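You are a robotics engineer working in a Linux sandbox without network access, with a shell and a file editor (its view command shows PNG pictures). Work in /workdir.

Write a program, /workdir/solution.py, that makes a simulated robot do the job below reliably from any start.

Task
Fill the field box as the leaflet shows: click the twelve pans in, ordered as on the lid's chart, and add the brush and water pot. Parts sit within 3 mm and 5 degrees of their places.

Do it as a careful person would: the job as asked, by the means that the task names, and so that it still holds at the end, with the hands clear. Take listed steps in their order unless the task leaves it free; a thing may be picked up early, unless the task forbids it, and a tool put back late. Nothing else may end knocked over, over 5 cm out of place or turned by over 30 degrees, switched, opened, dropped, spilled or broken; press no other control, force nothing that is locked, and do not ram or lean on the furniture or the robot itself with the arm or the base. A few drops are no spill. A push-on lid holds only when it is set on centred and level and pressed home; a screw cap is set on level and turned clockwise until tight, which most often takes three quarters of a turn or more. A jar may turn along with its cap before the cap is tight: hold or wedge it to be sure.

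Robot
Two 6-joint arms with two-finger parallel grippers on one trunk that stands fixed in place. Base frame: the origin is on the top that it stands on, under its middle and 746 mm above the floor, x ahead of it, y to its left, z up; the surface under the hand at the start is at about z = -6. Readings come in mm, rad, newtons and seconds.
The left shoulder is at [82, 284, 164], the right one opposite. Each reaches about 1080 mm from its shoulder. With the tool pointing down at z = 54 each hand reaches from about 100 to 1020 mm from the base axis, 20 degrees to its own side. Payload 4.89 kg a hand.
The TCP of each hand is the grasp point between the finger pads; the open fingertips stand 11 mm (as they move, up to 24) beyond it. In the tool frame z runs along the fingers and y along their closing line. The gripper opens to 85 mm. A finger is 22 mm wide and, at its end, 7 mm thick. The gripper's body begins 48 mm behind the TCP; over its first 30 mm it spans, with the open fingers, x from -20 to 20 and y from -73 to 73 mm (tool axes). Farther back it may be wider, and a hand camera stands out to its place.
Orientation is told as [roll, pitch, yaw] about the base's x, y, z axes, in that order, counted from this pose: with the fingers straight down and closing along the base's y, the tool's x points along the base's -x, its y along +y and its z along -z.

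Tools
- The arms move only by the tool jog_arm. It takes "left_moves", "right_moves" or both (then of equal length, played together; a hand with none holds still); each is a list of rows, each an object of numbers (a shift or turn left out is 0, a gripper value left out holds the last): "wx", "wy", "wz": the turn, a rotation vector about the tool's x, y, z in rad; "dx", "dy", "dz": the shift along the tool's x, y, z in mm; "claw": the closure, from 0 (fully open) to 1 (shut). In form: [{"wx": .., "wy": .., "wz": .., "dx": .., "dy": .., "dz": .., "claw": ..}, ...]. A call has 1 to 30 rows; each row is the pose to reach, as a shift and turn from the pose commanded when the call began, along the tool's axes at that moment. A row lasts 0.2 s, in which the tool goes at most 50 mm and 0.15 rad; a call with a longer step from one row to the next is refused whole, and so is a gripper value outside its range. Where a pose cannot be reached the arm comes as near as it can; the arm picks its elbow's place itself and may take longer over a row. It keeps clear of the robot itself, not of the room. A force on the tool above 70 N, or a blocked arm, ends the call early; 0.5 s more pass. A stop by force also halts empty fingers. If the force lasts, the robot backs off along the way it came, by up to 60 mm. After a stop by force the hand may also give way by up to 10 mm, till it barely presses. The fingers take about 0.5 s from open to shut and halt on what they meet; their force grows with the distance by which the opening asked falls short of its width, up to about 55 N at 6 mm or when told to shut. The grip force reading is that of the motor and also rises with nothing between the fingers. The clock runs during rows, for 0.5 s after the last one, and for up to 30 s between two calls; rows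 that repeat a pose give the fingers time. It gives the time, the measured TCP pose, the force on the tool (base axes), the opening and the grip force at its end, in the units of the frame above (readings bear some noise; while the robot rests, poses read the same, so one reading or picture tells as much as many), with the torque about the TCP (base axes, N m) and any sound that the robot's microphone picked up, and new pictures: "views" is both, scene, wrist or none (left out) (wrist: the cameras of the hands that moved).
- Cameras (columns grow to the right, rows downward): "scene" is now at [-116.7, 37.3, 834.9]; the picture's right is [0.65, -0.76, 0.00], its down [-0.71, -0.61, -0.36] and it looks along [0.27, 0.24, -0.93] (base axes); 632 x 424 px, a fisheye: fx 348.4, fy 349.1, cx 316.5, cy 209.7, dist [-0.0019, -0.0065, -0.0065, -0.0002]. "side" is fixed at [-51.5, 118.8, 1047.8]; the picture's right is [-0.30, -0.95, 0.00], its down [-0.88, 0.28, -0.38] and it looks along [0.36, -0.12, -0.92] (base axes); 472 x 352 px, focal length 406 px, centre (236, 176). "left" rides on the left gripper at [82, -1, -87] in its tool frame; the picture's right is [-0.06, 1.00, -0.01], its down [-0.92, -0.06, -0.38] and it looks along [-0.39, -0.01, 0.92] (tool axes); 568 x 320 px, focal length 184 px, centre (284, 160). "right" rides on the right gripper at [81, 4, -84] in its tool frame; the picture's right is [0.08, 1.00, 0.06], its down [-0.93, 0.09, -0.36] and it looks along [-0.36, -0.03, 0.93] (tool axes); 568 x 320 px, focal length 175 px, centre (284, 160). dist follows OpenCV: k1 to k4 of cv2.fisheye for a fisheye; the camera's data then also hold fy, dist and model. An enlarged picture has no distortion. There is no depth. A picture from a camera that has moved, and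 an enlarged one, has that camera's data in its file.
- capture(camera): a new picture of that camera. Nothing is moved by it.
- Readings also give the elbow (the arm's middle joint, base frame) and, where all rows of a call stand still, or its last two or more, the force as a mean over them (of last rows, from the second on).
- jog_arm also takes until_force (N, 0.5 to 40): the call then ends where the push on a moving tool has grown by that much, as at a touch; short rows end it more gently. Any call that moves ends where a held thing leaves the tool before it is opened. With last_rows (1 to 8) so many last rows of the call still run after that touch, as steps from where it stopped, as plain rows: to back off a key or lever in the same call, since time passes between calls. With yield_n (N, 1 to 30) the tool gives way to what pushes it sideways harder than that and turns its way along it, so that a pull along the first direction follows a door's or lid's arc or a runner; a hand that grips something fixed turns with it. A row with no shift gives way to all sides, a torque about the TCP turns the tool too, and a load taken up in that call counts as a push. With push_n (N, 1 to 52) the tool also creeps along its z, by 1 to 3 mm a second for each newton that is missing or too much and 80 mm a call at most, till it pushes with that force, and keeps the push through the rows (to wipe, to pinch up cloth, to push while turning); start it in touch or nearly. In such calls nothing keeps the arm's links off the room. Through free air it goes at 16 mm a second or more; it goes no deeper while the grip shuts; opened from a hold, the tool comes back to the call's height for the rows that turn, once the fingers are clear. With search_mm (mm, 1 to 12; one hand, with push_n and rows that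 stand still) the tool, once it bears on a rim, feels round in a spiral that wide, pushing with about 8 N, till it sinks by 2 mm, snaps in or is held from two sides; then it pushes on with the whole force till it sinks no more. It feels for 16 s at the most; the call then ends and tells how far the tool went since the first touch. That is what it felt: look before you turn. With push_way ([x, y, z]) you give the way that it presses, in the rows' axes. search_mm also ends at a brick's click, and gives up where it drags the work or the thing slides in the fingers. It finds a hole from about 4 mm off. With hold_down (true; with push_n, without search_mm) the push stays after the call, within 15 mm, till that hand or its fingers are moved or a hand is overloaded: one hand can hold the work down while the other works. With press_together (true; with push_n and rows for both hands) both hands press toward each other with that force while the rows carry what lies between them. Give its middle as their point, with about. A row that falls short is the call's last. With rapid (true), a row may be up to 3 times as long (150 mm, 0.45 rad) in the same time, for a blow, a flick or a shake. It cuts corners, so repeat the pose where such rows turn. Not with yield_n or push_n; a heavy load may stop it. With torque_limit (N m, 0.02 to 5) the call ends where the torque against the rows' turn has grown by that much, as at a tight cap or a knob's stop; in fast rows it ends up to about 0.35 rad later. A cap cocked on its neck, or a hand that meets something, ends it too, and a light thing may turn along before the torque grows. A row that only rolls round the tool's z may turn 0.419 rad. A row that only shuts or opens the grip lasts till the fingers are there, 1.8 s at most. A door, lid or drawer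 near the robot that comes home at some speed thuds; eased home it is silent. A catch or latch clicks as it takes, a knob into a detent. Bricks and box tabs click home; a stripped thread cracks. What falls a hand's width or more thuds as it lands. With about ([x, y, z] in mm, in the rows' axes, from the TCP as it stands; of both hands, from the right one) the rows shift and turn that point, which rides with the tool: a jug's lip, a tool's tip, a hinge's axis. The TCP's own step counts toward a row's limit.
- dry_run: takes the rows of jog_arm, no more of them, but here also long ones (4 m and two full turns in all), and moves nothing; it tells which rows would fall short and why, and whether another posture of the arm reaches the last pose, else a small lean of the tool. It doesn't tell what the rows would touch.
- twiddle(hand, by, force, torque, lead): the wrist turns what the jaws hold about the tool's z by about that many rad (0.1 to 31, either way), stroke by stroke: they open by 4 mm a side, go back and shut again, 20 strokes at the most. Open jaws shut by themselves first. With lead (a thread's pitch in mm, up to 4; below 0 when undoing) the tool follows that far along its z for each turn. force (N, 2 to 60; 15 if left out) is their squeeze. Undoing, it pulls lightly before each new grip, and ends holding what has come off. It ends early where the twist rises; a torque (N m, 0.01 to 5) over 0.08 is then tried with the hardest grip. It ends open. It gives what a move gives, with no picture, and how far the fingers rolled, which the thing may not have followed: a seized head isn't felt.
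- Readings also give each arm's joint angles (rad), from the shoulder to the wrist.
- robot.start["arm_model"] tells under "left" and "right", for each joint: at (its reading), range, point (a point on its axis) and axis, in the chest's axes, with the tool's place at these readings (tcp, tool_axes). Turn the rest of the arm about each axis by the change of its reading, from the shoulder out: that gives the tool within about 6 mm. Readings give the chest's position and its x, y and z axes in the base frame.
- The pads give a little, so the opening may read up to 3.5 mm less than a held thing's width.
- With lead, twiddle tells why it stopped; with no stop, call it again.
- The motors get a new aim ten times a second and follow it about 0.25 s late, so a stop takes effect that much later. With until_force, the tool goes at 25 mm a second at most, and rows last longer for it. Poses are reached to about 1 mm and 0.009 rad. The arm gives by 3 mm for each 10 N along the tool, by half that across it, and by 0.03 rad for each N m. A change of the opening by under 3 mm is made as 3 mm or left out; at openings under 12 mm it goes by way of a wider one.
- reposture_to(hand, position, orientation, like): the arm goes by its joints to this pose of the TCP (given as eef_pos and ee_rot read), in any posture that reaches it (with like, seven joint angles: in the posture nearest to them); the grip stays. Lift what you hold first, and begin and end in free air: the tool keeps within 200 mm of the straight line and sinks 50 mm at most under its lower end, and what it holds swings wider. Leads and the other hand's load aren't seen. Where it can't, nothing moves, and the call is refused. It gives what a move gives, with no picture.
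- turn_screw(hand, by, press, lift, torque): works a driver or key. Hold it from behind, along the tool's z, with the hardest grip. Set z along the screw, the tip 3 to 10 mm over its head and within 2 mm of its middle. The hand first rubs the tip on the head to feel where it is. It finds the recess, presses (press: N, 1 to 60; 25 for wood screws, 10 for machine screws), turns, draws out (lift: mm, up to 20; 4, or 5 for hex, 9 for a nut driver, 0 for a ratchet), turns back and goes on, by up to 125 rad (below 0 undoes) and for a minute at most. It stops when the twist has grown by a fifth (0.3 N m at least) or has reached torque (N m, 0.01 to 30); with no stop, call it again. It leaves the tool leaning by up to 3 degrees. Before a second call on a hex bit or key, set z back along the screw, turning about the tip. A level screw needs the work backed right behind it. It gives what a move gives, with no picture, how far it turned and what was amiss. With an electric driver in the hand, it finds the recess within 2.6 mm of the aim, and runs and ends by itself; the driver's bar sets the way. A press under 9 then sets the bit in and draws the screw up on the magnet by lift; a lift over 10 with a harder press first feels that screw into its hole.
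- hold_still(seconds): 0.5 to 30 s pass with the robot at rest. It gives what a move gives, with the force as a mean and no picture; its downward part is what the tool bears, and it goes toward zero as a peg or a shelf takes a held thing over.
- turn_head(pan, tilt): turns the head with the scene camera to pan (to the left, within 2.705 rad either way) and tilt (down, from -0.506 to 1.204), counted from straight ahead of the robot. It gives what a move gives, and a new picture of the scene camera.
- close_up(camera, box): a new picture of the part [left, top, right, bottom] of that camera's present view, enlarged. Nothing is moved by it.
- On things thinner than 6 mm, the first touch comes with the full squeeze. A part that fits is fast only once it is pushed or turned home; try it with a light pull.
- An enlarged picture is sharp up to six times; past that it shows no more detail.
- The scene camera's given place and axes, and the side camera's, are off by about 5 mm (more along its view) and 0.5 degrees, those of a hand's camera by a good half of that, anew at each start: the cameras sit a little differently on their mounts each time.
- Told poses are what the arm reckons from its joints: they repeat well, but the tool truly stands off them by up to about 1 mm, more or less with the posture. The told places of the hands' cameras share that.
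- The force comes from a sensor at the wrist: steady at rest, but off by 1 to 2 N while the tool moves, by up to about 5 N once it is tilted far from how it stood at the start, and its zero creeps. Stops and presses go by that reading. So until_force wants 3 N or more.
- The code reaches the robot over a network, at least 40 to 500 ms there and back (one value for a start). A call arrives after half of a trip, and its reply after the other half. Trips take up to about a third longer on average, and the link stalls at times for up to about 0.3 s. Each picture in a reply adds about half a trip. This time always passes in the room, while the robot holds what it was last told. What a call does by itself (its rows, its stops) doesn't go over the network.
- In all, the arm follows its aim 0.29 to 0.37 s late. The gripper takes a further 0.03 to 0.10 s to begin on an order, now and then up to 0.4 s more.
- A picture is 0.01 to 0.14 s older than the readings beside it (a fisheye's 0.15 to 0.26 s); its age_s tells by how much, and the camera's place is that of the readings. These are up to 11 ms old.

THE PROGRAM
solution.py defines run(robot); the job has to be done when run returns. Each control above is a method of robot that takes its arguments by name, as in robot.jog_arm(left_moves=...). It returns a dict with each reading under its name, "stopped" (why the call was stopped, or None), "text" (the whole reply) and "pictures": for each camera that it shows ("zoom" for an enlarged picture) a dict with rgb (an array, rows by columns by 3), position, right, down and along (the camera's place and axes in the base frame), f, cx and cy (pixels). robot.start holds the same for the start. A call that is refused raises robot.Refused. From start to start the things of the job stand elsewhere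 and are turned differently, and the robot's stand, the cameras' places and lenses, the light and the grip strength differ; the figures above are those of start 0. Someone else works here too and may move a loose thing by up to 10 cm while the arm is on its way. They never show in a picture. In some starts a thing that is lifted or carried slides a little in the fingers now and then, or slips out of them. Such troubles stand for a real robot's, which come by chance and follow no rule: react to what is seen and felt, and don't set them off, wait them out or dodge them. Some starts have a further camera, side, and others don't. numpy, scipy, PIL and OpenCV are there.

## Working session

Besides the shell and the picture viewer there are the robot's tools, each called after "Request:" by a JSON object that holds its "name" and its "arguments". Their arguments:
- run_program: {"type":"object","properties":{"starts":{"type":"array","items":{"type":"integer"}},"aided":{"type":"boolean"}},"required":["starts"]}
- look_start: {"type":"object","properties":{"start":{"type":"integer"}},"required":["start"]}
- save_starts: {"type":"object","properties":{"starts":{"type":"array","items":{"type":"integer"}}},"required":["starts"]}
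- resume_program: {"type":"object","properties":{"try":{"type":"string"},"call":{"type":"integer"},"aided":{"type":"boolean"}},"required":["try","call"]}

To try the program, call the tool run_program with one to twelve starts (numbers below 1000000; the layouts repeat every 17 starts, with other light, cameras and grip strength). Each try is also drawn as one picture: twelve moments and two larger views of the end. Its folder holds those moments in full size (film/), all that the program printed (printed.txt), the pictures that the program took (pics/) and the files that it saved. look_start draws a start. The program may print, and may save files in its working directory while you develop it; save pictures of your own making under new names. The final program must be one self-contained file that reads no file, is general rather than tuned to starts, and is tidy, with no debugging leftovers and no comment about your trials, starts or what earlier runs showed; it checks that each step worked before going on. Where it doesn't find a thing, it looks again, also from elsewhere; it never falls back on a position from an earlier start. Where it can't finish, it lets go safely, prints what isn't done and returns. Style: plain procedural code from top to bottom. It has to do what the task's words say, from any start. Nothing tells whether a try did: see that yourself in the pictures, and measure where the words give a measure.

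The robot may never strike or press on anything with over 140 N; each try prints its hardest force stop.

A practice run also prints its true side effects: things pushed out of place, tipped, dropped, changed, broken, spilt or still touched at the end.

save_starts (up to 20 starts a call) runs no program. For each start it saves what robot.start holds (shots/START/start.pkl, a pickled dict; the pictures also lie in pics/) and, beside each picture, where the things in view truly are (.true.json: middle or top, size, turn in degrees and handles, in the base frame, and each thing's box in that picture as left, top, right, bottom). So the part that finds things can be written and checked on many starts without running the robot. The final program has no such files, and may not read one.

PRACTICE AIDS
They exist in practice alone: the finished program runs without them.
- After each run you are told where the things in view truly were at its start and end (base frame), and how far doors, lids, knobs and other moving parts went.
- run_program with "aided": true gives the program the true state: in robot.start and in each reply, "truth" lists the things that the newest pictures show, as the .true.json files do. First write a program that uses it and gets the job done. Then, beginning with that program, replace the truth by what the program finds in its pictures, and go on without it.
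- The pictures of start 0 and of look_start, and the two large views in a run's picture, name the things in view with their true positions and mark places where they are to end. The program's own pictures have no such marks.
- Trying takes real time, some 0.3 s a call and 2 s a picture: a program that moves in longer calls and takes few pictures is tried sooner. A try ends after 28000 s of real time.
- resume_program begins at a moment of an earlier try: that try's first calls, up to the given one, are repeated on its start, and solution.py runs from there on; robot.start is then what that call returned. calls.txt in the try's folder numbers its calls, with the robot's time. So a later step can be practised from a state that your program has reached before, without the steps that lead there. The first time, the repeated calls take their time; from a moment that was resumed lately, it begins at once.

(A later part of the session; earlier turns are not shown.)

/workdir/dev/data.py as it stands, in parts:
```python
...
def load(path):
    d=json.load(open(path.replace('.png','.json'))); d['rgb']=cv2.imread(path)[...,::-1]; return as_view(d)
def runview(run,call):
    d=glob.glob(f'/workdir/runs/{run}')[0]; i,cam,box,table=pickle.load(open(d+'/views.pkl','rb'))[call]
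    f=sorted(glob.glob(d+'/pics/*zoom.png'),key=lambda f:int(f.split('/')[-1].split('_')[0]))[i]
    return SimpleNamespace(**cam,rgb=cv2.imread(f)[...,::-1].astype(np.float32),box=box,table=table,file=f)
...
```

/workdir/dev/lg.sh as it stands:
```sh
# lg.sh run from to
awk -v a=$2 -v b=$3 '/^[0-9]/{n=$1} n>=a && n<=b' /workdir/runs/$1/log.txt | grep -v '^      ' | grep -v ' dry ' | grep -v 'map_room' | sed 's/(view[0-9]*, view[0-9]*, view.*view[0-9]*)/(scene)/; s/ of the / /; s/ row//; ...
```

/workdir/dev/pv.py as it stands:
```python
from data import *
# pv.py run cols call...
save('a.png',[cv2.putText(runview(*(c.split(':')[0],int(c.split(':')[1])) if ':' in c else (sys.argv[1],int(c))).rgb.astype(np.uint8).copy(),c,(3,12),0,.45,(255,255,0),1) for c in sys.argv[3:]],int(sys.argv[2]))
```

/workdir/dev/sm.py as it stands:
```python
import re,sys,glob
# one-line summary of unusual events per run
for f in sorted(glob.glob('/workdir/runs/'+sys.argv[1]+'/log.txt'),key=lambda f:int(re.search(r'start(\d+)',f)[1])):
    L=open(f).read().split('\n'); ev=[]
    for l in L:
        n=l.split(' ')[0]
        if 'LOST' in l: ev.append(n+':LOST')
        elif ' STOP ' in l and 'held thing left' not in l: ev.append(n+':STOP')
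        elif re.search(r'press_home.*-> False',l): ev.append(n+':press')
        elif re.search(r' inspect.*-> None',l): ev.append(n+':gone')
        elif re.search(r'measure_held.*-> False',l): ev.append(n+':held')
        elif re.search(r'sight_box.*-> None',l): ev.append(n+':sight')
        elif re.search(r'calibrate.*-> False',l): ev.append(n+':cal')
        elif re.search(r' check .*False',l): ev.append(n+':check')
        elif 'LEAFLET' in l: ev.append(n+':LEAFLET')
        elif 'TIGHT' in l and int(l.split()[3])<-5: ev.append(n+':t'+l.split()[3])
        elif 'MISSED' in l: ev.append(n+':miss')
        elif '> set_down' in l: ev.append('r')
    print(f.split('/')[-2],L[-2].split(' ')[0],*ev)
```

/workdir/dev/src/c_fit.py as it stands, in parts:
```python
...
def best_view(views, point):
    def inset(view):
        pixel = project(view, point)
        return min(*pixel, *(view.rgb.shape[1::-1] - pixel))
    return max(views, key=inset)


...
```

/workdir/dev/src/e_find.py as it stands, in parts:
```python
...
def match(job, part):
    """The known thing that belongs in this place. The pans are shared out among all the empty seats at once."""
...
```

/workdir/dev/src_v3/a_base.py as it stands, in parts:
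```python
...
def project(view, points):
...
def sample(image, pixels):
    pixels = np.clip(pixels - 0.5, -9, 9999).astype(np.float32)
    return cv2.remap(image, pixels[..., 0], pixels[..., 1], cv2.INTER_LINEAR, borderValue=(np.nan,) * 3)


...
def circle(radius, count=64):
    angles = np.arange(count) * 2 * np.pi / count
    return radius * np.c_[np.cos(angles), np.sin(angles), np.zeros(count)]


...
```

Request:
{"name": "run_program", "arguments": {"starts": [1], "aided": true}}

```text
start 1: the program ran to its end; ended at 2134 s after 1204 calls; force stops 0; side effects: none; picture: runs/032_start1/film.png
truly, at the start (base frame, mm): field box middle [317.0, -16.0, 7.0], turned -84.0 degrees; travel brush middle [368.0, 254.0, 13.0], turned 29.0 degrees; steel water pot middle [328.0, -352.0, 20.0], turned 167.0 degrees; primrose paint pan middle [167.0, -103.0, 2.0], turned 154.0 degrees; marigold paint pan middle [289.0, -254.0, 8.0], turned 100.0 degrees; vermilion paint pan middle [301.0, -303.0, 8.0], turned -54.0 degrees; magenta paint pan middle [364.0, -310.0, 8.0], turned 151.0 degrees; violet paint pan middle [230.0, 364.0, 2.0], turned -106.0 degrees; cobalt paint pan middle [353.0, 184.0, 8.0], turned 171.0 degrees; turquoise paint pan middle [104.0, -62.0, 2.0], turned -45.0 degrees; leaf green paint pan middle [297.0, 248.0, 8.0], turned 94.0 degrees; buff paint pan middle [468.0, -214.0, 2.0], turned 146.0 degrees; sepia paint pan middle [350.0, -246.0, 8.0], turned 21.0 degrees; slate paint pan middle [207.0, 188.0, 8.0], turned 5.0 degrees; lamp black paint pan middle [459.0, 168.0, 2.0], turned 22.0 degrees; field box leaflet middle [615.0, 15.0, 129.0], turned -88.0 degrees
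truly, at the end (base frame, mm): field box middle [318.0, -14.0, 7.0], turned -82.0 degrees; travel brush middle [315.0, 11.0, 14.0], turned -82.0 degrees; steel water pot middle [330.0, -101.0, 18.0], turned 175.0 degrees; primrose paint pan middle [336.0, 72.0, 8.0], turned -82.0 degrees; marigold paint pan middle [339.0, 49.0, 8.0], turned 98.0 degrees; vermilion paint pan middle [342.0, 26.0, 8.0], turned -82.0 degrees; magenta paint pan middle [346.0, 3.0, 8.0], turned 98.0 degrees; violet paint pan middle [349.0, -20.0, 8.0], turned -82.0 degrees; cobalt paint pan middle [352.0, -43.0, 8.0], turned 98.0 degrees; turquoise paint pan middle [277.0, 64.0, 8.0], turned -82.0 degrees; leaf green paint pan middle [280.0, 41.0, 8.0], turned -82.0 degrees; buff paint pan middle [284.0, 18.0, 8.0], turned 98.0 degrees; sepia paint pan middle [287.0, -5.0, 8.0], turned 98.0 degrees; slate paint pan middle [290.0, -28.0, 8.0], turned -82.0 degrees; lamp black paint pan middle [293.0, -51.0, 8.0], turned 98.0 degrees
truly, parts that move: field box lid turns from 0 (shut) to 180 (open) degrees: 180 at the start, 180 to 180 on the way, 180 at the end
The field box is filled.
```

```bash
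cd /workdir; python3 dev/sm.py '032*'; ls runs/032_start1/film; grep -c . runs/032_start1/calls.txt; awk '{print $4}' runs/032_start1/calls.txt | sort | uniq -c; grep '> fill_in' runs/032_start1/log.txt | awk '{printf "%s ", $1}'
```

```text
032_start1 1202 r 301:gone 319:gone 347:gone 375:gone 402:gone 430:gone 460:gone 488:gone 516:gone 545:gone 595:gone 628:gone 923:miss 939:miss 954:miss 970:miss 986:miss 1001:miss 1018:miss 1034:miss 1050:miss 1066:miss 1082:miss 1097:miss 1112:miss 1127:miss 1143:miss 1152:gone 1174:STOP
00_0s.png
01_52s.png
02_102s.png
03_173s.png
04_274s.png
05_424s.png
06_706s.png
07_891s.png
08_1137s.png
09_1421s.png
10_1747s.png
11_2134s.png
1204
    309 close_up
    349 dry_run
    545 jog_arm
      1 turn_head
61 91 121 169 198 260 291 709 748 785 814 847 876 906 
```

```bash
cd /workdir; sh dev/lg.sh 032_start1 291 350 190 | grep -v 'fit pan' | head -40; echo ....; sh dev/lg.sh 032_start1 630 700 190 | grep -v 'fit pan\|jog' | head -30; grep -A16 '^61 notice' runs/032_start1/log.txt | cut -c1-120
```

```text
291 check (pan 6 back) -> None [True_] 
291 fill_in pan 6 back -> None 
291 > fill_in pan 1 front
295 approach grip right w29 yaw -0.78 lean 0 slide 0 sp 10 True 
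301 notice (view301) 0
301 inspect None 
301 pick_up pan 1 front pan[102.8 -62.2 10.1 0 0 2.358]#6:0.11/0.30 ERR turquo [-1.2 -0.2 3.0] 0 tilt 0 -> False 
311 follow_box (scene) -> True [312.6 11.5 1.8 -1.461 0.981] 
311 notice (view304) 9 
313 approach grip right w29 yaw -0.78 lean 0 slide 0 sp 10 True 
319 notice (view319) 0
319 inspect None 
319 pick_up pan 1 front pan[102.8 -62.2 10.1 0 0 2.358]#6:0.10/0.30 ERR turquo [-1.2 -0.2 3.0] 0 tilt 0 -> False 
329 follow_box (scene) -> True [312.6 11.5 1.8 -1.461 0.981] 
329 notice (view322) 8 
329 blocks (view322) 93 (back[223.4 534.6 12.7 0.303 0.303 -0.187] ERR leaf g [-74.8 288.4 0.1] -105 tilt 0, 0.29)
329 blocks (view323) 711 (back[296.8 78.1 14.3 -0.209 -0.243 0.063] ERR primro [-38.0 5.1 1.5] 88 tilt 0, 0.35)
329 blocks (view324) 913 (back[304.5 9.9 14.9 -0.279 -0.206 0.076] ERR magent [-38.4 5.5 2.1] -93 tilt 0, 0.32)
329 blocks (view327) 2760 (back[454.5 89.8 13.3 0.534 0.467 -1.202] ERR lamp b [-2.8 -75.4 7.4] -91 tilt 0, 0.41)
329 blocks (view328) 2094 (back[356.7 -41.5 10.0 0.060 0.085 -1.358] ERR cobalt [7.9 2.0 -3.1] -174 tilt 0, 0.32)
329 notice_tumbled (view322) (back[454.5 89.8 13.3 0.534 0.467 -1.202] ERR lamp b [-2.8 -75.4 7.4] -91 tilt 0) (15s) TRUE []
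331 approach grip left w19 yaw 0.11 lean 0 slide 0 sp 10 False 
337 notice (view337) 0
347 blocks (scene) 245 (back[457.7 90.2 9.9 -0.074 0.061 -1.436] ERR lamp b [-1.7 -77.5 2.9] -104 tilt 0, 0.08)
347 inspect None (5.0s)
347 pick_up pan 1 front back[454.5 89.8 13.3 0.534 0.467 -1.202] ERR lamp b [-2.8 -75.4 7.4] -91 tilt 0 -> False (5.3s)
....
638 follow_box (scene) -> True [312.6 11.5 1.8 -1.461 0.981] 
638 notice (view631) 5 
638 blocks (view631) 1868 (flank[227.4 553.6 18.1 0.430 0.076 -0.239] ERR leaf g [-69.3 309.5 1.6] -108 tilt 0, 0.28)
638 blocks (view632) 2886 (back[292.5 246.8 17.5 -0.032 0.036 -1.458] ERR leaf g [-4.7 -1.0 4.4] -178 tilt 0, 0.40)
638 blocks (view633) 6744 (flank[102.8 -65.0 17.2 0.143 0.142 -0.731] ERR turquo [-1.3 -1.1 6.1] 3 tilt 0, 0.41)
638 blocks (view634) 3523 (flank[268.4 -533.8 18.4 0.488 -0.394 -0.720] ERR sepia [-76.3 -286.6 2.8] -62 tilt 0, 0.32)
638 blocks (view635) 3309 (flank[352.9 583.4 17.0 -0.167 0.465 1.443] ERR leaf g [56.9 331.1 0.8] -11 tilt 0, 0.28)
638 blocks (view636) 3937 (flank[470.3 96.9 21.2 0.212 0.238 0.331] ERR lamp b [8.6 -69.9 10.3] -3 tilt 0, 0.43)
638 blocks (view637) 7496 (back[306.1 9.7 11.9 -0.277 -0.234 0.075] ERR magent [-36.7 5.4 -0.9] -93 tilt 0, 0.32)
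638 blocks (view638) 8613 (back[370.9 -411.7 16.5 -0.240 0.278 -0.079] ERR sepia [19.5 -166.8 3.7] -26 tilt 0, 0.40)
638 notice_tumbled (view631) (flank[102.8 -65.0 17.2 0.143 0.142 -0.731] ERR turquo [-1.3 -1.1 6.1] 3 tilt 0) (58s) TRUE []
665 approach grip left w29 yaw -0.73 lean 0 slide 0 sp 10 False 
671 notice (view671) 0
681 blocks (scene) 245 (back[104.3 -61.2 7.2 0.008 -0.003 -0.806] ERR turquo [0.4 0.8 0.1] -1 tilt 0, 0.41)
681 inspect pan[104.1 -61.8 7.5 0 0 -0.796]#6:0.03/0.32 ERR turquo [0.1 0.2 0.4] -1 tilt 0 (5.2s)
690 approach grip left w29 yaw -0.80 lean 0 slide 0 sp 10 True 
692 lower left [101.3 -59.0 26.3 0 0 -0.796] 3 -> 0.11 
694 pick_up pan 1 front flank[102.8 -65.0 17.2 0.143 0.142 -0.731] ERR turquo [-1.3 -1.1 -47.9] 3 tilt 0 -> True (5.7s)
694 width 29.6 29.42 17.3
697 sight_box left -0.01 79.96 -> view697 [312.6 11.7 1.8 -1.462 0.981] 
698 measure_held -> True [3.5 -0.3 -18.9 0.003 -0.009 0.001] 
61 notice (view54) 15 
      pan[102.8 -62.2 10.1 0.000 0.000 2.358]#6:0.11/0.30 ERR turquo [-1.2 -0.2 3.0] 0 tilt 0 
      pan[456.8 169.2 10.1 0.000 0.000 0.401]#11:0.01/0.39 ERR lamp b [-2.2 1.2 3.0] 1 tilt 0 
      pan[353.0 185.1 10.1 0.000 0.000 2.993]#5:0.06/0.37 ERR cobalt [-0.0 1.1 -3.0] 0 tilt 0 
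      pan[304.5 -305.6 10.2 0.000 0.000 2.205]#3:0.07/0.28 ERR vermil [3.5 -2.6 -2.9] 0 tilt 0 
      pan[296.5 249.6 10.1 0.000 0.000 1.655]#7:0.08/0.33 ERR leaf g [-0.5 1.6 -3.0] 1 tilt 0 
      pan[352.7 -247.7 10.2 0.000 0.000 0.370]#8:0.04/0.28 ERR sepia  [2.7 -1.7 -2.9] 0 tilt 0 
      pan[165.6 -102.5 10.0 0.000 0.000 2.698]#0:0.12/0.28 ERR primro [-1.4 0.5 2.9] 1 tilt 0 
      pan[225.6 362.7 10.1 0.000 0.000 1.303]#4:0.06/0.36 ERR violet [-4.4 -1.3 3.0] 1 tilt 0 
      pan[291.2 -256.1 10.1 0.000 0.000 1.743]#1:0.08/0.23 ERR marigo [2.2 -2.1 -3.0] -0 tilt 0 
      pan[368.4 -312.1 10.2 0.000 0.000 2.631]#2:0.07/0.32 ERR magent [4.4 -2.1 -2.9] -0 tilt 0 
      pan[468.2 -213.8 10.1 0.000 0.000 2.545]#9:0.09/0.29 ERR buff p [0.2 0.2 3.0] -0 tilt 0 
      pan[206.5 189.0 10.1 0.000 0.000 0.095]#10:0.05/0.31 ERR slate  [-0.5 1.0 -3.0] 0 tilt 0 
      brush[357.5 251.9 5.0 0.000 0.000 0.524] ERR travel [6.6 7.8 -8.0] 1 tilt 124 
      pot[332.0 -355.0 32.3 0.000 0.000 0.000] ERR steel  [4.0 -3.0 -3.0] -167 tilt 0 
      pot[311.0 -97.0 32.3 0.000 0.000 0.000] ERR steel  [-17.0 255.0 -3.0] -167 tilt 0
61 > fill_in  pan 1 of the back row
```

```bash
cd /workdir; sh dev/lg.sh 032_start1 906 1200 170 | grep -v 'fit p\|notice\|let_go\|pick_up' | head -120 | awk 'NR<26 || NR>85'
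```

```text
906 fit brush (view906) moved [-0.2 0.3 0.0 0 -0.003 -0.001] q 1.00 ERR travel [-0.6 0.4 0.3] 0 tilt 135
906 check (brush) -> None [True_] 
906 fill_in brush -> None 
906 > fill_in water pot
910 approach grip right w41 yaw 0.00 lean 0 slide 0 sp 10 True 
916 inspect pot[315.8 -102.2 25.1 0 0 0] ERR steel [-12.2 249.8 -10.2] -167 tilt 0 
918 approach grip right w41 yaw -1.57 lean 0 slide 0 sp 10 True 
920 lower right [315.8 -102.2 33.9 0 0 -1.571] 3 -> -0.31 
923 MISSED
926 approach grip right w41 yaw 1.57 lean 0 slide 0 sp 10 True 
932 inspect pot[322.0 -109.2 23.0 0 0 0] ERR steel [-6.0 242.8 -12.3] -167 tilt 0 
934 approach grip right w41 yaw 2.36 lean 0 slide 0 sp 10 True 
936 lower right [322.0 -109.2 31.8 0 0 2.356] 3 -> 0.29 
939 MISSED
941 approach grip right w41 yaw 0.79 lean 0 slide 0 sp 10 True 
947 inspect pot[320.2 -109.2 23.0 0 0 0] ERR steel [-7.8 242.8 -12.3] -167 tilt 0 
949 approach grip right w41 yaw 0.79 lean 0 slide 0 sp 10 True 
951 lower right [320.2 -109.2 31.8 0 0 0.785] 3 -> 0.29 
954 MISSED
956 approach grip right w41 yaw -0.79 lean 0 slide 0 sp 10 True 
962 inspect pot[317.0 -97.0 24.4 0 0 0] ERR steel [-11.0 255.0 -10.9] -167 tilt 0 
965 approach grip right w41 yaw 1.57 lean 0 slide 0 sp 10 True 
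967 lower right [317.0 -97.0 33.2 0 0 1.571] 3 -> -0.61 
970 MISSED
972 approach grip right w41 yaw 1.57 lean 0 slide 0 sp 10 True 
1166 width 40.8 41.18 17.3
1169 sight_box right 3.14 90.21 -> view1169 [313.2 11.0 1.9 -1.455 0.980] 
1170 measure_held -> True [0.3 0.4 -9.6 0.002 0.003 -1.574] 
1172 jog right [326.0, -100.3, 59.1] [1.5, 0.5, 0.7] 40.8 
1173 jog right [326.6, -100.9, 47.0] [1.3, 0.0, 2.1] 40.8 touch
1173 lower right [326.5 -100.9 38.5 -0.003 0.002 1.690] 1.50 -> 8.53 
1174 SEARCH time: 2105.5 left_eef_pos: [471.6, 281.2, 448.4] left_ee_rot: [-0.004, 0.005, -0.002] left_wrist_force: [-1.5, 0.5, 0.2] left_mean force: [-1.5, 0.47, 0.28] l
1174 jog right [330.0, -99.6, 32.1] [1.2, -0.3, 1.9] 40.8 STOP stopped in 4 (right hand): it sank and bears again, or is held from two sides; the commanded pose is now th
1175 jog right [330.0, -99.7, 32.1] [1.3, 0.0, 1.6] 40.8 
1175 press_home water pot [326.5 -100.9 42.5 -0.003 0.002 1.690] -> True 
1177 put_in water pot -> True 
1180 sight_box right 3.14 100 85 -> view1180 [314.3 10.7 1.9 -1.426 0.980] 
1183 check (water pot) -> None [True_] 
1183 fill_in water pot -> None 
1186 sight_box right 3.14 100 85 -> view1186 [314.4 10.7 1.9 -1.426 0.980] 
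1199 fit brush (view1199) moved [0.1 0.3 0.0 -0 0.004 -0.001] q 1.00 ERR travel [-0.3 -0.3 0.3] 0 tilt 135
```

```bash
cd /workdir; sh dev/lg.sh 032_start1 1143 1175 190 | grep -v 'let_go' | head -40; cd dev; python3 pv.py 032_start1 3 301 319 671 916 1169 1170 56 324 633
```

```text
1143 pick_up water pot pot[334.8 -100.0 23.0 0 0 0] ERR steel [6.8 252.0 -12.3] -167 tilt 0 -> False (2.2s)
1143 MISSED
1146 approach grip right w41 yaw 1.57 lean 0.7 slide 0 sp 10 False 
1152 notice (view1152) 1 
1152 fit pot (view1149, view1152) moved [2.4 -2.0 -10.0 0 0 0] q 0.53 ERR steel [0.0 251.2 -13.0] -167 tilt 0
1152 fit pot (view1149, view1152) moved [3.2 -2.4 -9.3 0 0 0] q 0.50 ERR steel [0.8 251.1 -4.3] -167 tilt 0
1152 fit pot (view1149, view1152) moved [0.0 0.0 0.0 0 0 0] q 0 ERR steel [-2.3 253.8 13.0] -167 tilt 0
1152 inspect None 
1152 pick_up water pot pot[331.6 -87.8 22.3 0 0 0] ERR steel [3.6 264.2 -13.0] -167 tilt 0 -> False 
1154 approach grip right w41 yaw 1.57 lean 0 slide 0 sp 10 True 
1160 notice (view1160) 1 
1160 fit pot (view1157, view1160) moved [-0.8 -2.4 4.0 0 0 0] q 0.77 ERR steel [-0.8 -0.4 1.0] -167 tilt 0
1160 fit pot (view1157, view1160) moved [-0.8 2.4 -3.7 0 0 0] q 0.77 ERR steel [-1.0 -0.4 1.3] -167 tilt 0
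1160 fit pot (view1157, view1160) moved [-0.8 6.0 -10.0 0 0 0] q 0.71 ERR steel [-1.1 -1.7 3.0] -167 tilt 0
1160 inspect pot[327.2 -352.4 36.3 0 0 0] ERR steel [-0.8 -0.4 1.0] -167 tilt 0 
1162 approach grip right w41 yaw 1.57 lean 0 slide 0 sp 10 True 
1164 lower right [327.2 -352.4 45.1 0 0 1.571] 3 -> 0.19 
1166 pick_up water pot pot[332.0 -355.0 32.3 0 0 0] ERR steel [5.0 -4.0 -57.0] -168 tilt 0 -> True (2.0s)
1166 width 40.8 41.18 17.3
1169 sight_box right 3.14 90.21 -> view1169 [313.2 11.0 1.9 -1.455 0.980] 
1170 fit pot (view1170) moved [-1.2 0.5 -0.4 -0.003 0.001 -0] q 0.69 ERR steel [-0.7 -1.1 0.5] -167 tilt 0
1170 measure_held -> True [0.3 0.4 -9.6 0.002 0.003 -1.574] 
1172 jog right [326.0, -100.3, 59.1] [1.5, 0.5, 0.7] 40.8 
1173 jog right [326.6, -100.9, 47.0] [1.3, 0.0, 2.1] 40.8 touch
1173 lower right [326.5 -100.9 38.5 -0.003 0.002 1.690] 1.50 -> 8.53 
1174 SEARCH time: 2105.5 left_eef_pos: [471.6, 281.2, 448.4] left_ee_rot: [-0.004, 0.005, -0.002] left_wrist_force: [-1.5, 0.5, 0.2] left_mean force: [-1.5, 0.47, 0.28] left_ft_torque: [-0.0
1174 jog right [330.0, -99.6, 32.1] [1.2, -0.3, 1.9] 40.8 STOP stopped in 4 (right hand): it sank and bears again, or is held from two sides; the commanded pose is now the measured one
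1175 jog right [330.0, -99.7, 32.1] [1.3, 0.0, 1.6] 40.8 
1175 press_home water pot [326.5 -100.9 42.5 -0.003 0.002 1.690] -> True 
```

View /workdir/dev/a.png

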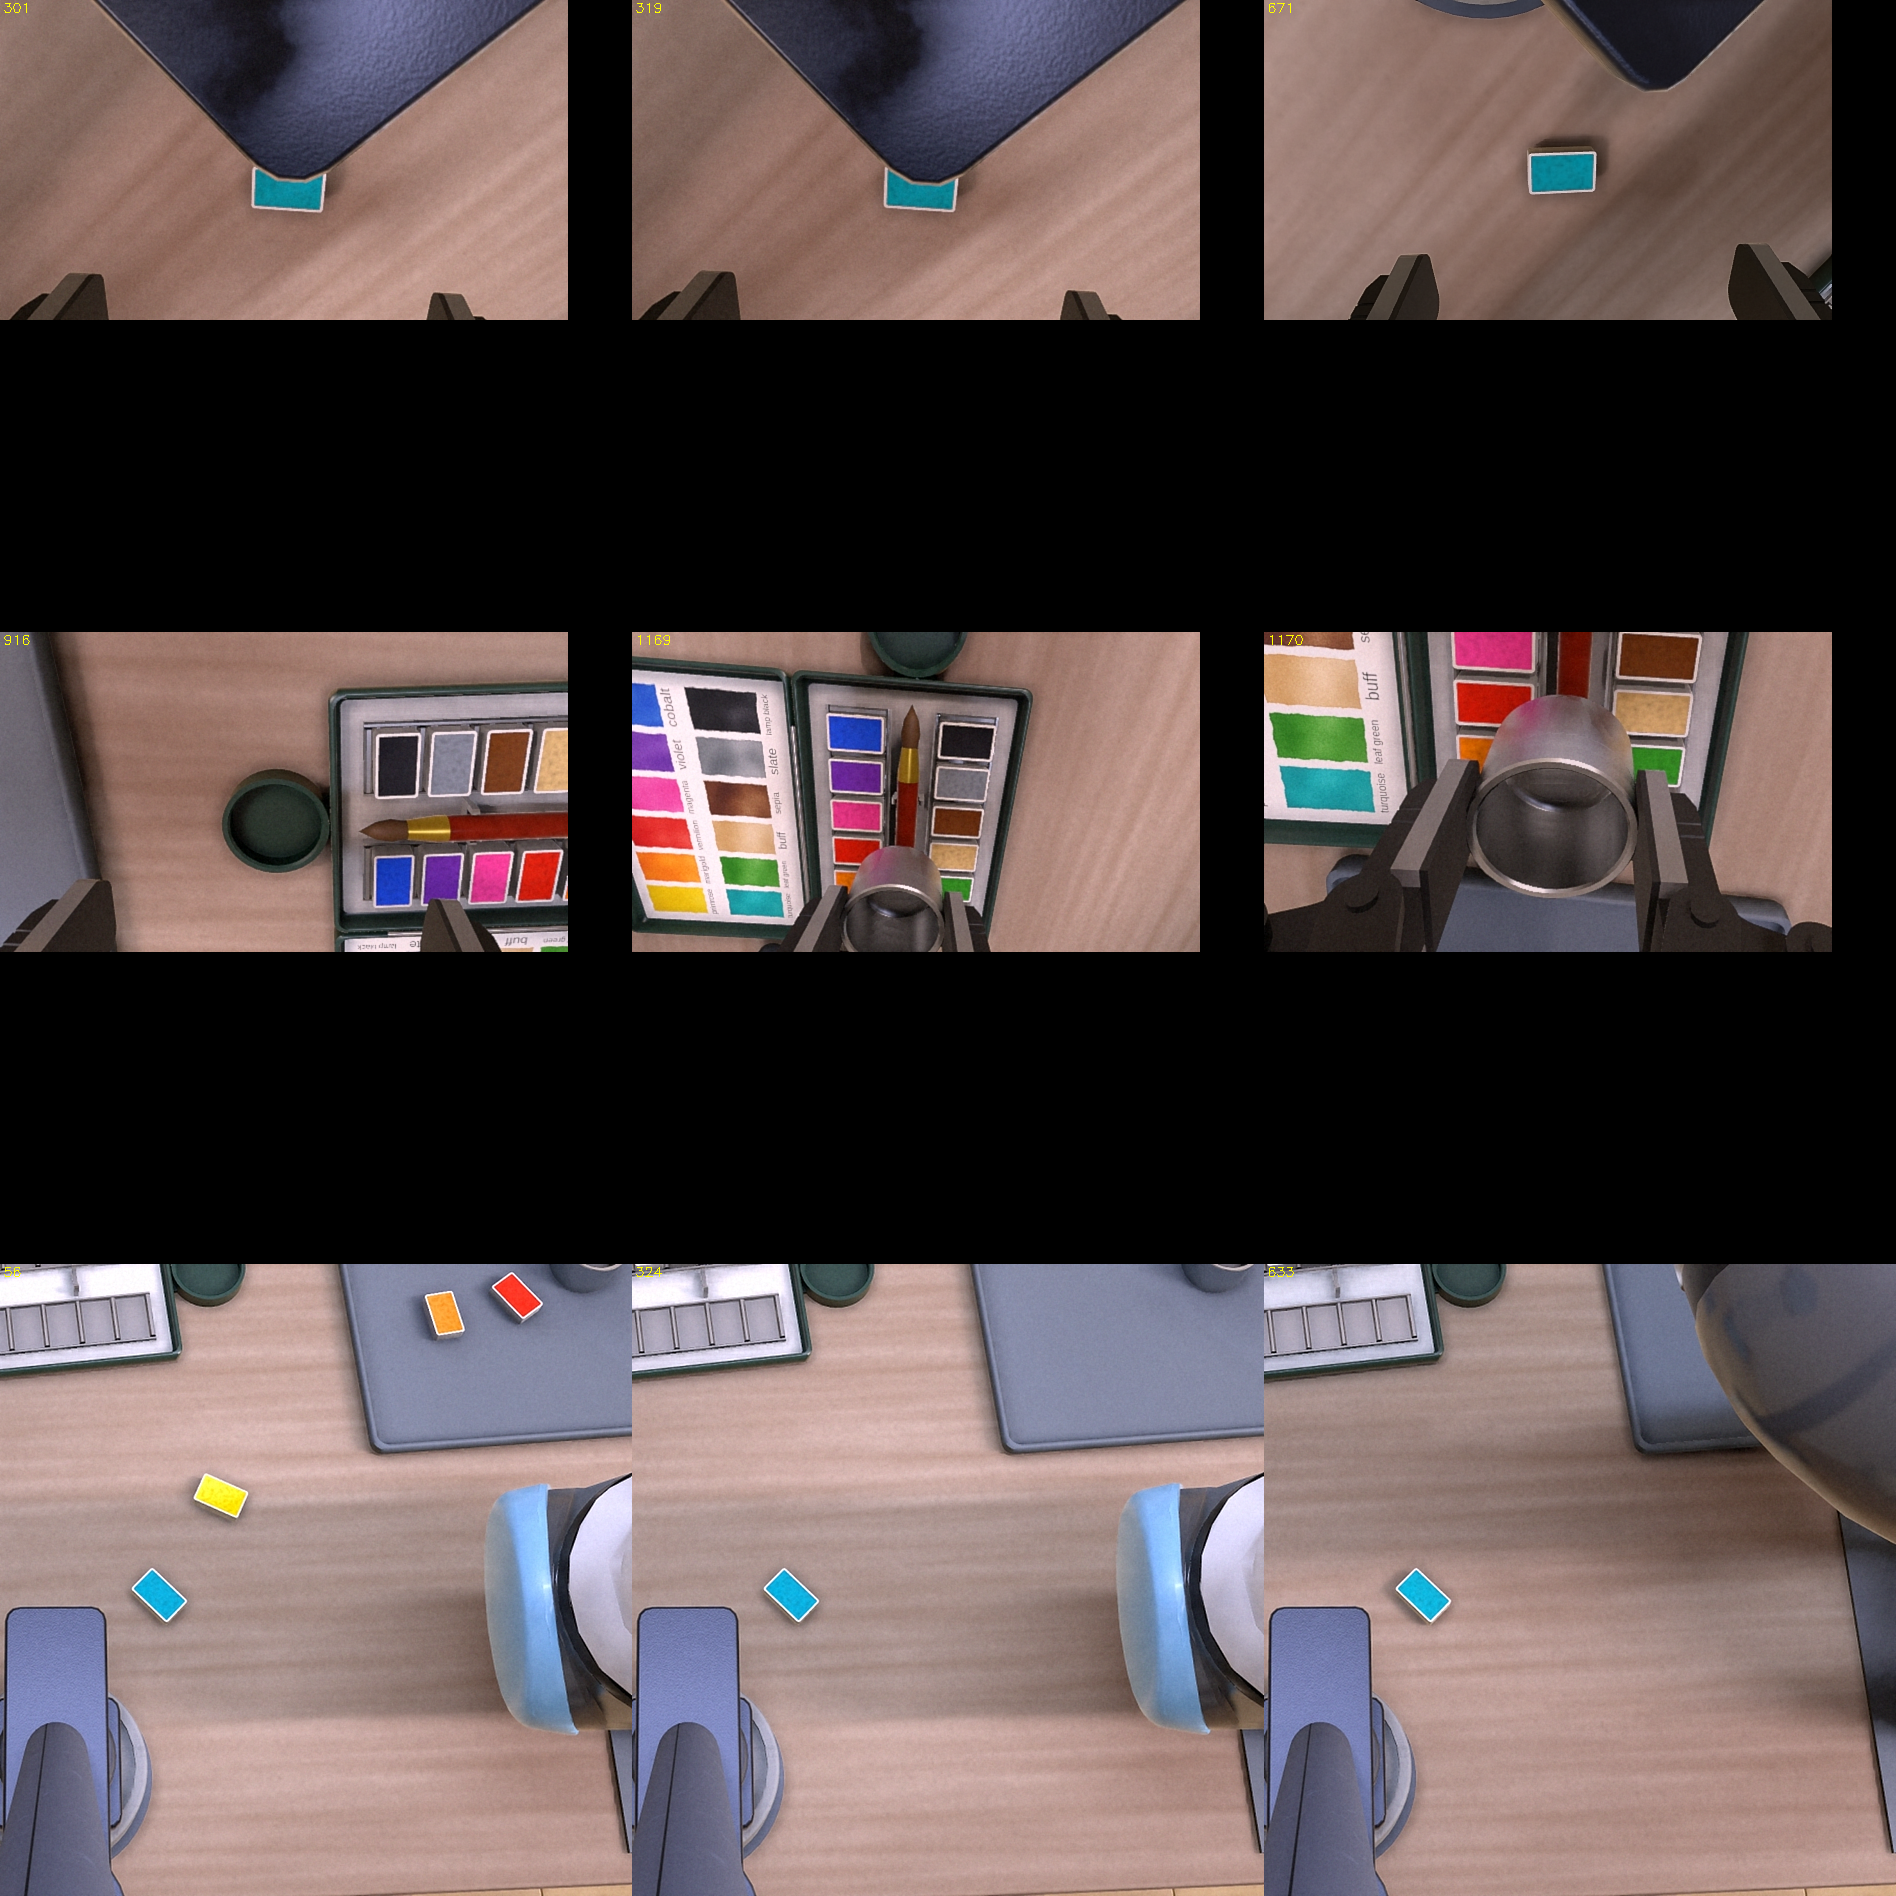

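```bash
cd /workdir; awk '/^[0-9]/{n=$1} n>=545 && n<=668' runs/032_start1/log.txt | grep -v '^    \|blocks (view[0-9]*) ' | cut -c1-150 | uniq -f 8 | head -60; for f in runs/*/log.txt; do grep -B6 'press_home  water' $f | grep 'lower\|press_home' | sed "s|^|$(basename $(dirname $f)) |" | cut -c1-110; done | grep lower | awk '{print $1,$NF}' | tr '\n' ';'
```

```text
545    blocks (view532, view535, view538, view541, view545) 245 (back[304.7 78.9 11.0 0.145 0.006 0.115] ERR primro [-31.4 7.6 -2.0] 91 tilt 0, 0.09)
545 inspect  left back[297.0 78.0 14.2 -0.222 -0.211 0.079] ERR primro [-37.9 5.0 1.3] 89 tilt 0 -> None  (4.9s)
545 pick_up  pan 1 of the front row back[297.0 78.0 14.2 -0.222 -0.211 0.079] ERR primro [-37.9 5.0 1.3] 89 tilt 0 -> False  (5.1s)
556 map_room  (view549, view550, view551, view552, view553, view554, view555, view556) -> None [523.0 11.5 -4.0](([520.0 602.0 -4.0], [-0.1 1.0 0.0]),
556 follow_box  (view549, view550, view551, view552, view553, view554, view555, view556) -> True [312.6 11.5 1.8 -1.461 0.981] 
556 notice (view549) 8 
556 notice_tumbled (view549) (back[231.8 -542.2 13.5 -0.623 0.268 0.063] ERR sepia  [-119.1 -299.3 1.5] -17 tilt 0) (16s) TRUE []
557    dry : row 3, 4 (row 3: the arm would meet the robot's body; short b
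566    dry : row 4, 5, 6 (row 4: joint 6 at its end (1 is at the shoulder)
568    dry : row 5, 6 (row 5: the arm would meet the robot's body; short b
582 approach  pan 1 of the front row back[231.8 -542.2 13.5 -0.623 0.268 0.063] ERR sepia  [-119.1 -299.3 1.5] -17 tilt 0 -> grip right w29 yaw -0.17 
588 notice (view588) 0
589    dry : row 4, 5 (row 4: joint 6 at its end (1 is at the shoulder); s
593    dry : row 1, 2, 3 (row 1: the arm would meet the robot's body; shor
595    dry : row 2, 3 (row 2: the arm would meet the robot's body; short b
595    blocks (view585, view588) 245 (flank[246.6 -531.5 17.1 0.037 0.145 -0.877] ERR sepia  [-104.0 -284.3 -0.2] -71 tilt 0, 0.12)
595 inspect  right back[231.8 -542.2 13.5 -0.623 0.268 0.063] ERR sepia  [-119.1 -299.3 1.5] -17 tilt 0 -> None  (2.2s)
595 pick_up  pan 1 of the front row back[231.8 -542.2 13.5 -0.623 0.268 0.063] ERR sepia  [-119.1 -299.3 1.5] -17 tilt 0 -> False  (2.5s)
596    dry : row 1, 2, 3, 4, 5 (row 1: the arm would meet the robot's body
598    dry : row 1, 2, 3, 4 (row 1: the arm would meet the robot's body; s
607 map_room  (view600, view601, view602, view603, view604, view605, view606, view607) -> None [523.0 11.5 -4.0](([520.0 602.0 -4.0], [-0.1 1.0 0.0]),
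607 follow_box  (view600, view601, view602, view603, view604, view605, view606, view607) -> True [312.6 11.5 1.8 -1.461 0.981] 
607 notice (view600) 5 
607 notice_tumbled (view600) (back[284.0 -28.4 10.2 0.237 0.220 -1.379] ERR violet [-61.1 -7.1 -2.6] 4 tilt 0) (60s) TRUE []
608    dry : row 1, 2, 3, 4, 5, 6 (row 1: the arm would meet the robot's b
610    dry : row 2, 3, 4, 5, 6 (row 2: the arm would meet the robot's body
612 approach  pan 1 of the front row back[284.0 -28.4 10.2 0.237 0.220 -1.379] ERR violet [-61.1 -7.1 -2.6] 4 tilt 0 -> grip left w19 yaw 0.22 lean 0.
618 notice (view618) 0
628    blocks (view615, view618, view621, view625, view628) 245 (back[286.2 -24.9 9.7 0.009 -0.071 -1.450] ERR violet [-59.7 -5.2 -3.4] -0 tilt 0, 0.1
628 inspect  left back[284.0 -28.4 10.2 0.237 0.220 -1.379] ERR violet [-61.1 -7.1 -2.6] 4 tilt 0 -> None  (5.2s)
628 pick_up  pan 1 of the front row back[284.0 -28.4 10.2 0.237 0.220 -1.379] ERR violet [-61.1 -7.1 -2.6] 4 tilt 0 -> False  (5.4s)
638 map_room  (view631, view632, view633, view634, view635, view636, view637, view638) -> None [523.0 11.5 -4.0](([520.0 602.0 -4.0], [-0.1 1.0 0.0]),
638 follow_box  (view631, view632, view633, view634, view635, view636, view637, view638) -> True [312.6 11.5 1.8 -1.461 0.981] 
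638 notice (view631) 5 
638 notice_tumbled (view631) (flank[102.8 -65.0 17.2 0.143 0.142 -0.731] ERR turquo [-1.3 -1.1 6.1] 3 tilt 0) (58s) TRUE []
639    dry : row 1, 2, 3, 4, 5 (row 1: the arm would meet the robot's body
641    dry : row 2, 3, 4, 5 (row 2: the arm would meet the robot's body; s
642    dry  row 4, 5 (row 4: the arm would meet the robot's body; short by
644    dry  row 3, 4, 5 (row 3: the arm would meet the other arm; short by
645    dry : row 1, 2, 3, 4, 5 (row 1: the arm would meet the robot's body
647    dry : row 2, 3, 4, 5 (row 2: the arm would meet the robot's body; s
648    dry : row 1, 2, 3, 4, 5 (row 1: the arm would meet the robot's body
650    dry : row 2, 3, 4, 5 (row 2: the arm would meet the robot's body; s
651    dry : row 1, 2, 3, 4, 5, 6 (row 1: the arm would meet the robot's b
653    dry : row 2, 3, 4, 5, 6 (row 2: the arm would meet the robot's body
654    dry : row 1, 2, 3, 4, 5 (row 1: the arm would meet the robot's body
656    dry : row 2, 3, 4, 5 (row 2: the arm would meet the robot's body; s
657    dry : row 1, 2, 3, 4, 5, 6, 7, 8 (row 1: the arm would meet the rob
659    dry : row 2, 3, 4, 5, 6, 7, 8 (row 2: the arm would meet the robot'
660    dry : row 1, 2, 3, 4, 5, 6, 7, 8, 9 (row 1: the arm would meet the 
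662    dry : row 2, 3, 4, 5, 6, 7, 8, 9 (row 2: the arm would meet the rob
665 approach  pan 1 of the front row flank[102.8 -65.0 17.2 0.143 0.142 -0.731] ERR turquo [-1.3 -1.1 6.1] 3 tilt 0 -> grip left w29 yaw -0.73 lean 0 
017_start0 9.08;019_start1 3.46;019_start1 3.94;019_start1 6.23;019_start1 5.04;019_start1 2.93;019_start1 3.93;019_start1 8.94;019_start1 7.83;024_start2 3.65;025_start6 2.60;025_start9 8.44;025_start9 4.93;025_start9 8.13;025_start9 11.94;025_start9 13.84;025_start9 7.53;026_start7 12.62;032_start1 8.53;
```

```bash
cd /workdir; sed -n '557,600p' runs/032_start1/calls.txt | awk '{printf "%s %s; ", $1, $4}'; echo; grep -h ' dry ' runs/*/log.txt | awk '{ $1=""; print }' | sed 's/[0-9]\+/N/g; s/\(N, \)\+/N, /g' | cut -c1-50 | sort | uniq -c | sort -rn | head -12; awk '/^[0-9]/{n=$1} n>=556 && n<=600' runs/032_start1/log.txt | grep -v '^    \|blocks' | cut -c1-120 | head -50 | awk 'NR>3'
```

```text
557 dry_run; 558 dry_run; 559 dry_run; 560 dry_run; 561 dry_run; 562 dry_run; 563 dry_run; 564 dry_run; 565 dry_run; 566 dry_run; 567 dry_run; 568 dry_run; 569 dry_run; 570 dry_run; 571 dry_run; 572 dry_run; 573 dry_run; 574 dry_run; 575 dry_run; 576 dry_run; 577 dry_run; 578 dry_run; 579 dry_run; 580 dry_run; 581 dry_run; 582 jog_arm; 583 dry_run; 584 jog_arm; 585 close_up; 586 dry_run; 587 jog_arm; 588 close_up; 589 dry_run; 590 dry_run; 591 dry_run; 592 jog_arm; 593 dry_run; 594 dry_run; 595 dry_run; 596 dry_run; 597 dry_run; 598 dry_run; 599 jog_arm; 600 close_up; 
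   1142  dry : row N, N (row N: the arm would meet the rob
    969  dry row N, N (row N: the arm would meet the robot
    396  dry row N (row N: the arm would meet the robot's 
    382  dry : row N, N (row N: joint N at its end (N is a
    217  dry : row N (row N: the arm would meet the robot'
    147  dry row N, N (row N: joint N at its end (N is at 
     86  dry row N, N (row N: the arm would meet the other
     51  dry right hand would fall short: row N, N (row N:
     50  dry : row N, N (row N: the arm would meet the oth
     49  dry : row N (row N: joint N at its end (N is at t
     19  dry row N (row N: joint N at its end (N is at the
     13  dry row N, N (row N: the arm can't take that pose
556 notice_tumbled (view549) (back[231.8 -542.2 13.5 -0.623 0.268 0.063] ERR sepia  [-119.1 -299.3 1.5] -17 tilt 0) (16s
557    dry : row 3, 4 (row 3: the arm would meet the robot's body; short b
558    dry : row 3, 4 (row 3: the arm would meet the robot's body; short b
559    dry : row 3, 4 (row 3: the arm would meet the robot's body; short b
560    dry : row 4, 5 (row 4: the arm would meet the robot's body; short b
561    dry : row 4, 5 (row 4: the arm would meet the robot's body; short b
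562    dry : row 4, 5 (row 4: the arm would meet the robot's body; short b
563    dry : row 4, 5 (row 4: the arm would meet the robot's body; short b
564    dry : row 4, 5 (row 4: the arm would meet the robot's body; short b
565    dry : row 4, 5 (row 4: the arm would meet the robot's body; short b
566    dry : row 4, 5, 6 (row 4: joint 6 at its end (1 is at the shoulder)
567    dry : row 4, 5, 6 (row 4: joint 6 at its end (1 is at the shoulder)
568    dry : row 5, 6 (row 5: the arm would meet the robot's body; short b
569    dry : row 3, 4 (row 3: the arm would meet the robot's body; short b
570    dry : row 3, 4 (row 3: the arm would meet the robot's body; short b
571    dry : row 3, 4 (row 3: the arm would meet the robot's body; short b
572    dry : row 3, 4 (row 3: the arm would meet the robot's body; short b
573    dry : row 3, 4 (row 3: the arm would meet the robot's body; short b
574    dry : row 3, 4 (row 3: the arm would meet the robot's body; short b
575    dry : row 3, 4 (row 3: the arm would meet the robot's body; short b
576    dry : row 3, 4 (row 3: the arm would meet the robot's body; short b
577    dry : row 3, 4 (row 3: the arm would meet the robot's body; short b
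578    dry : row 3, 4 (row 3: the arm would meet the robot's body; short b
579    dry : row 3, 4 (row 3: the arm would meet the robot's body; short b
580    dry : row 3, 4 (row 3: the arm would meet the robot's body; short b
582 approach  pan 1 of the front row back[231.8 -542.2 13.5 -0.623 0.268 0.063] ERR sepia  [-119.1 -299.3 1.5] -17 tilt 
588 notice (view588) 0
589    dry : row 4, 5 (row 4: joint 6 at its end (1 is at the shoulder); s
590    dry : row 4, 5 (row 4: joint 6 at its end (1 is at the shoulder); s
593    dry : row 1, 2, 3 (row 1: the arm would meet the robot's body; shor
594    dry : row 1, 2, 3 (row 1: the arm would meet the robot's body; shor
595    dry : row 2, 3 (row 2: the arm would meet the robot's body; short b
595 inspect  right back[231.8 -542.2 13.5 -0.623 0.268 0.063] ERR sepia  [-119.1 -299.3 1.5] -17 tilt 0 -> None  (2.2s)
595 pick_up  pan 1 of the front row back[231.8 -542.2 13.5 -0.623 0.268 0.063] ERR sepia  [-119.1 -299.3 1.5] -17 tilt 0
596    dry : row 1, 2, 3, 4, 5 (row 1: the arm would meet the robot's body
597    dry : row 1, 2, 3, 4, 5 (row 1: the arm would meet the robot's body
598    dry : row 1, 2, 3, 4 (row 1: the arm would meet the robot's body; s
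```

```bash
cd /workdir/dev; diff -rq src src_v3; grep -n 'clicked\|def put_back\|def attempt\|slips' src/*.py | cut -c1-140; cat > t5.py <<'E'
from data import *
# brightness of the rim for pot candidates (true pots and the ring) in head and hand views of runs
import ast
for d in sorted(glob.glob('/workdir/runs/*/views.pkl')):
    run=d.split('/')[-2]
    if int(run[:3])<20: continue
    L=open(d.replace('views.pkl','log.txt')).read().split('\n'); V=pickle.load(open(d,'rb')); out=[]
    for i,l in enumerate(L):
        m=re.match(r'(\d+) notice \(view(\d+)\)',l)
        if m: cur=(int(m[2]),int(m[1]))
        m=re.match(r' +pot\[(\S+) (\S+) (\S+) .*ERR steel +\[(\S+) (\S+) ',l)
        if m and len(out)<4:
            p=np.array([float(x) for x in m.groups()[:3]]); true=np.hypot(float(m[4]),float(m[5]))<20
            try: v=best_view([runview(run,c) for c in range(cur[0],cur[1]+1) if c in V],p)
            except Exception as e: continue
            c=np.nan_to_num(sample(v.rgb,project(v,p+circle(19.6*v.box[4]))[None])[0]).min(-1)
            out.append(f"{'T' if true else 'F'}{v.camera[0]}{np.percentile(c,75):.0f}")
    if out: print(run[:3]+run[9:],*out,end=' | ')
E
python3 t5.py
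```

```text
Files src/c_fit.py and src_v3/c_fit.py differ
Files src/d_way.py and src_v3/d_way.py differ
Files src/e_find.py and src_v3/e_find.py differ
Files src/f_job.py and src_v3/f_job.py differ
src/e_find.py:96:        way = min((apart(thing.pose, slip) for slip in job.slips), default=0)
src/f_job.py:118:    elif thing.kind in ROLLED or kind == 'pan' and job.slips:
src/f_job.py:136:    if part.clicked and apart(thing.pose, place_of(job, part)) < 9:
src/f_job.py:158:        job.slips.append(job.pose[job.held.grip.hand])
src/f_job.py:228:def put_back(job):
src/f_job.py:261:    part.clicked = part.kind == 'pan' and 'snap' in job.heard
src/f_job.py:262:    return part.clicked if part.kind == 'pan' else sunk
src/f_job.py:305:    job.missed, job.awkward, job.doubts, job.slips = [], [], [], []
src/f_job.py:323:    return [SimpleNamespace(done=False, clicked=False, **part) for part in parts]
src/f_job.py:328:                          busy=None, box=None, table=0.0, leaflet=NOWHERE, missed=[], awkward=[], doubts=[], slips=[], earl
src/f_job.py:341:def attempt(job, step, *details):
0242 Ts126 Fs45 Tr90 | 02510 Fs52 Ts108 Fs57 Ts129 | 0255 Fs54 Ts121 | 0256 Ts146 Fs62 Tr130 | 0257 Ts86 Fs49 Ts115 Fs48 | 0258 Ts103 Fs47 Fs51 Ts139 | 0259 Ts142 Fs55 Tr70 Tr111 | 0267 Ts85 Fs48 Tr160 | 02711 Ts185 Fs150 | 02811 Ts192 Fs148 Ts243 Fs61 | 02812 Ts122 Fs60 | 02813 Fs49 Ts128 | 02814 Ts111 Fs85 | 02815 Fs35 Ts122 | 02816 Ts132 Fs58 | 02916 Ts132 Fs59 | 03016 Ts132 Fs67 Ts165 Fs63 | 0321 Ts115 Fs138 Ts184 Fs67 | 
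```

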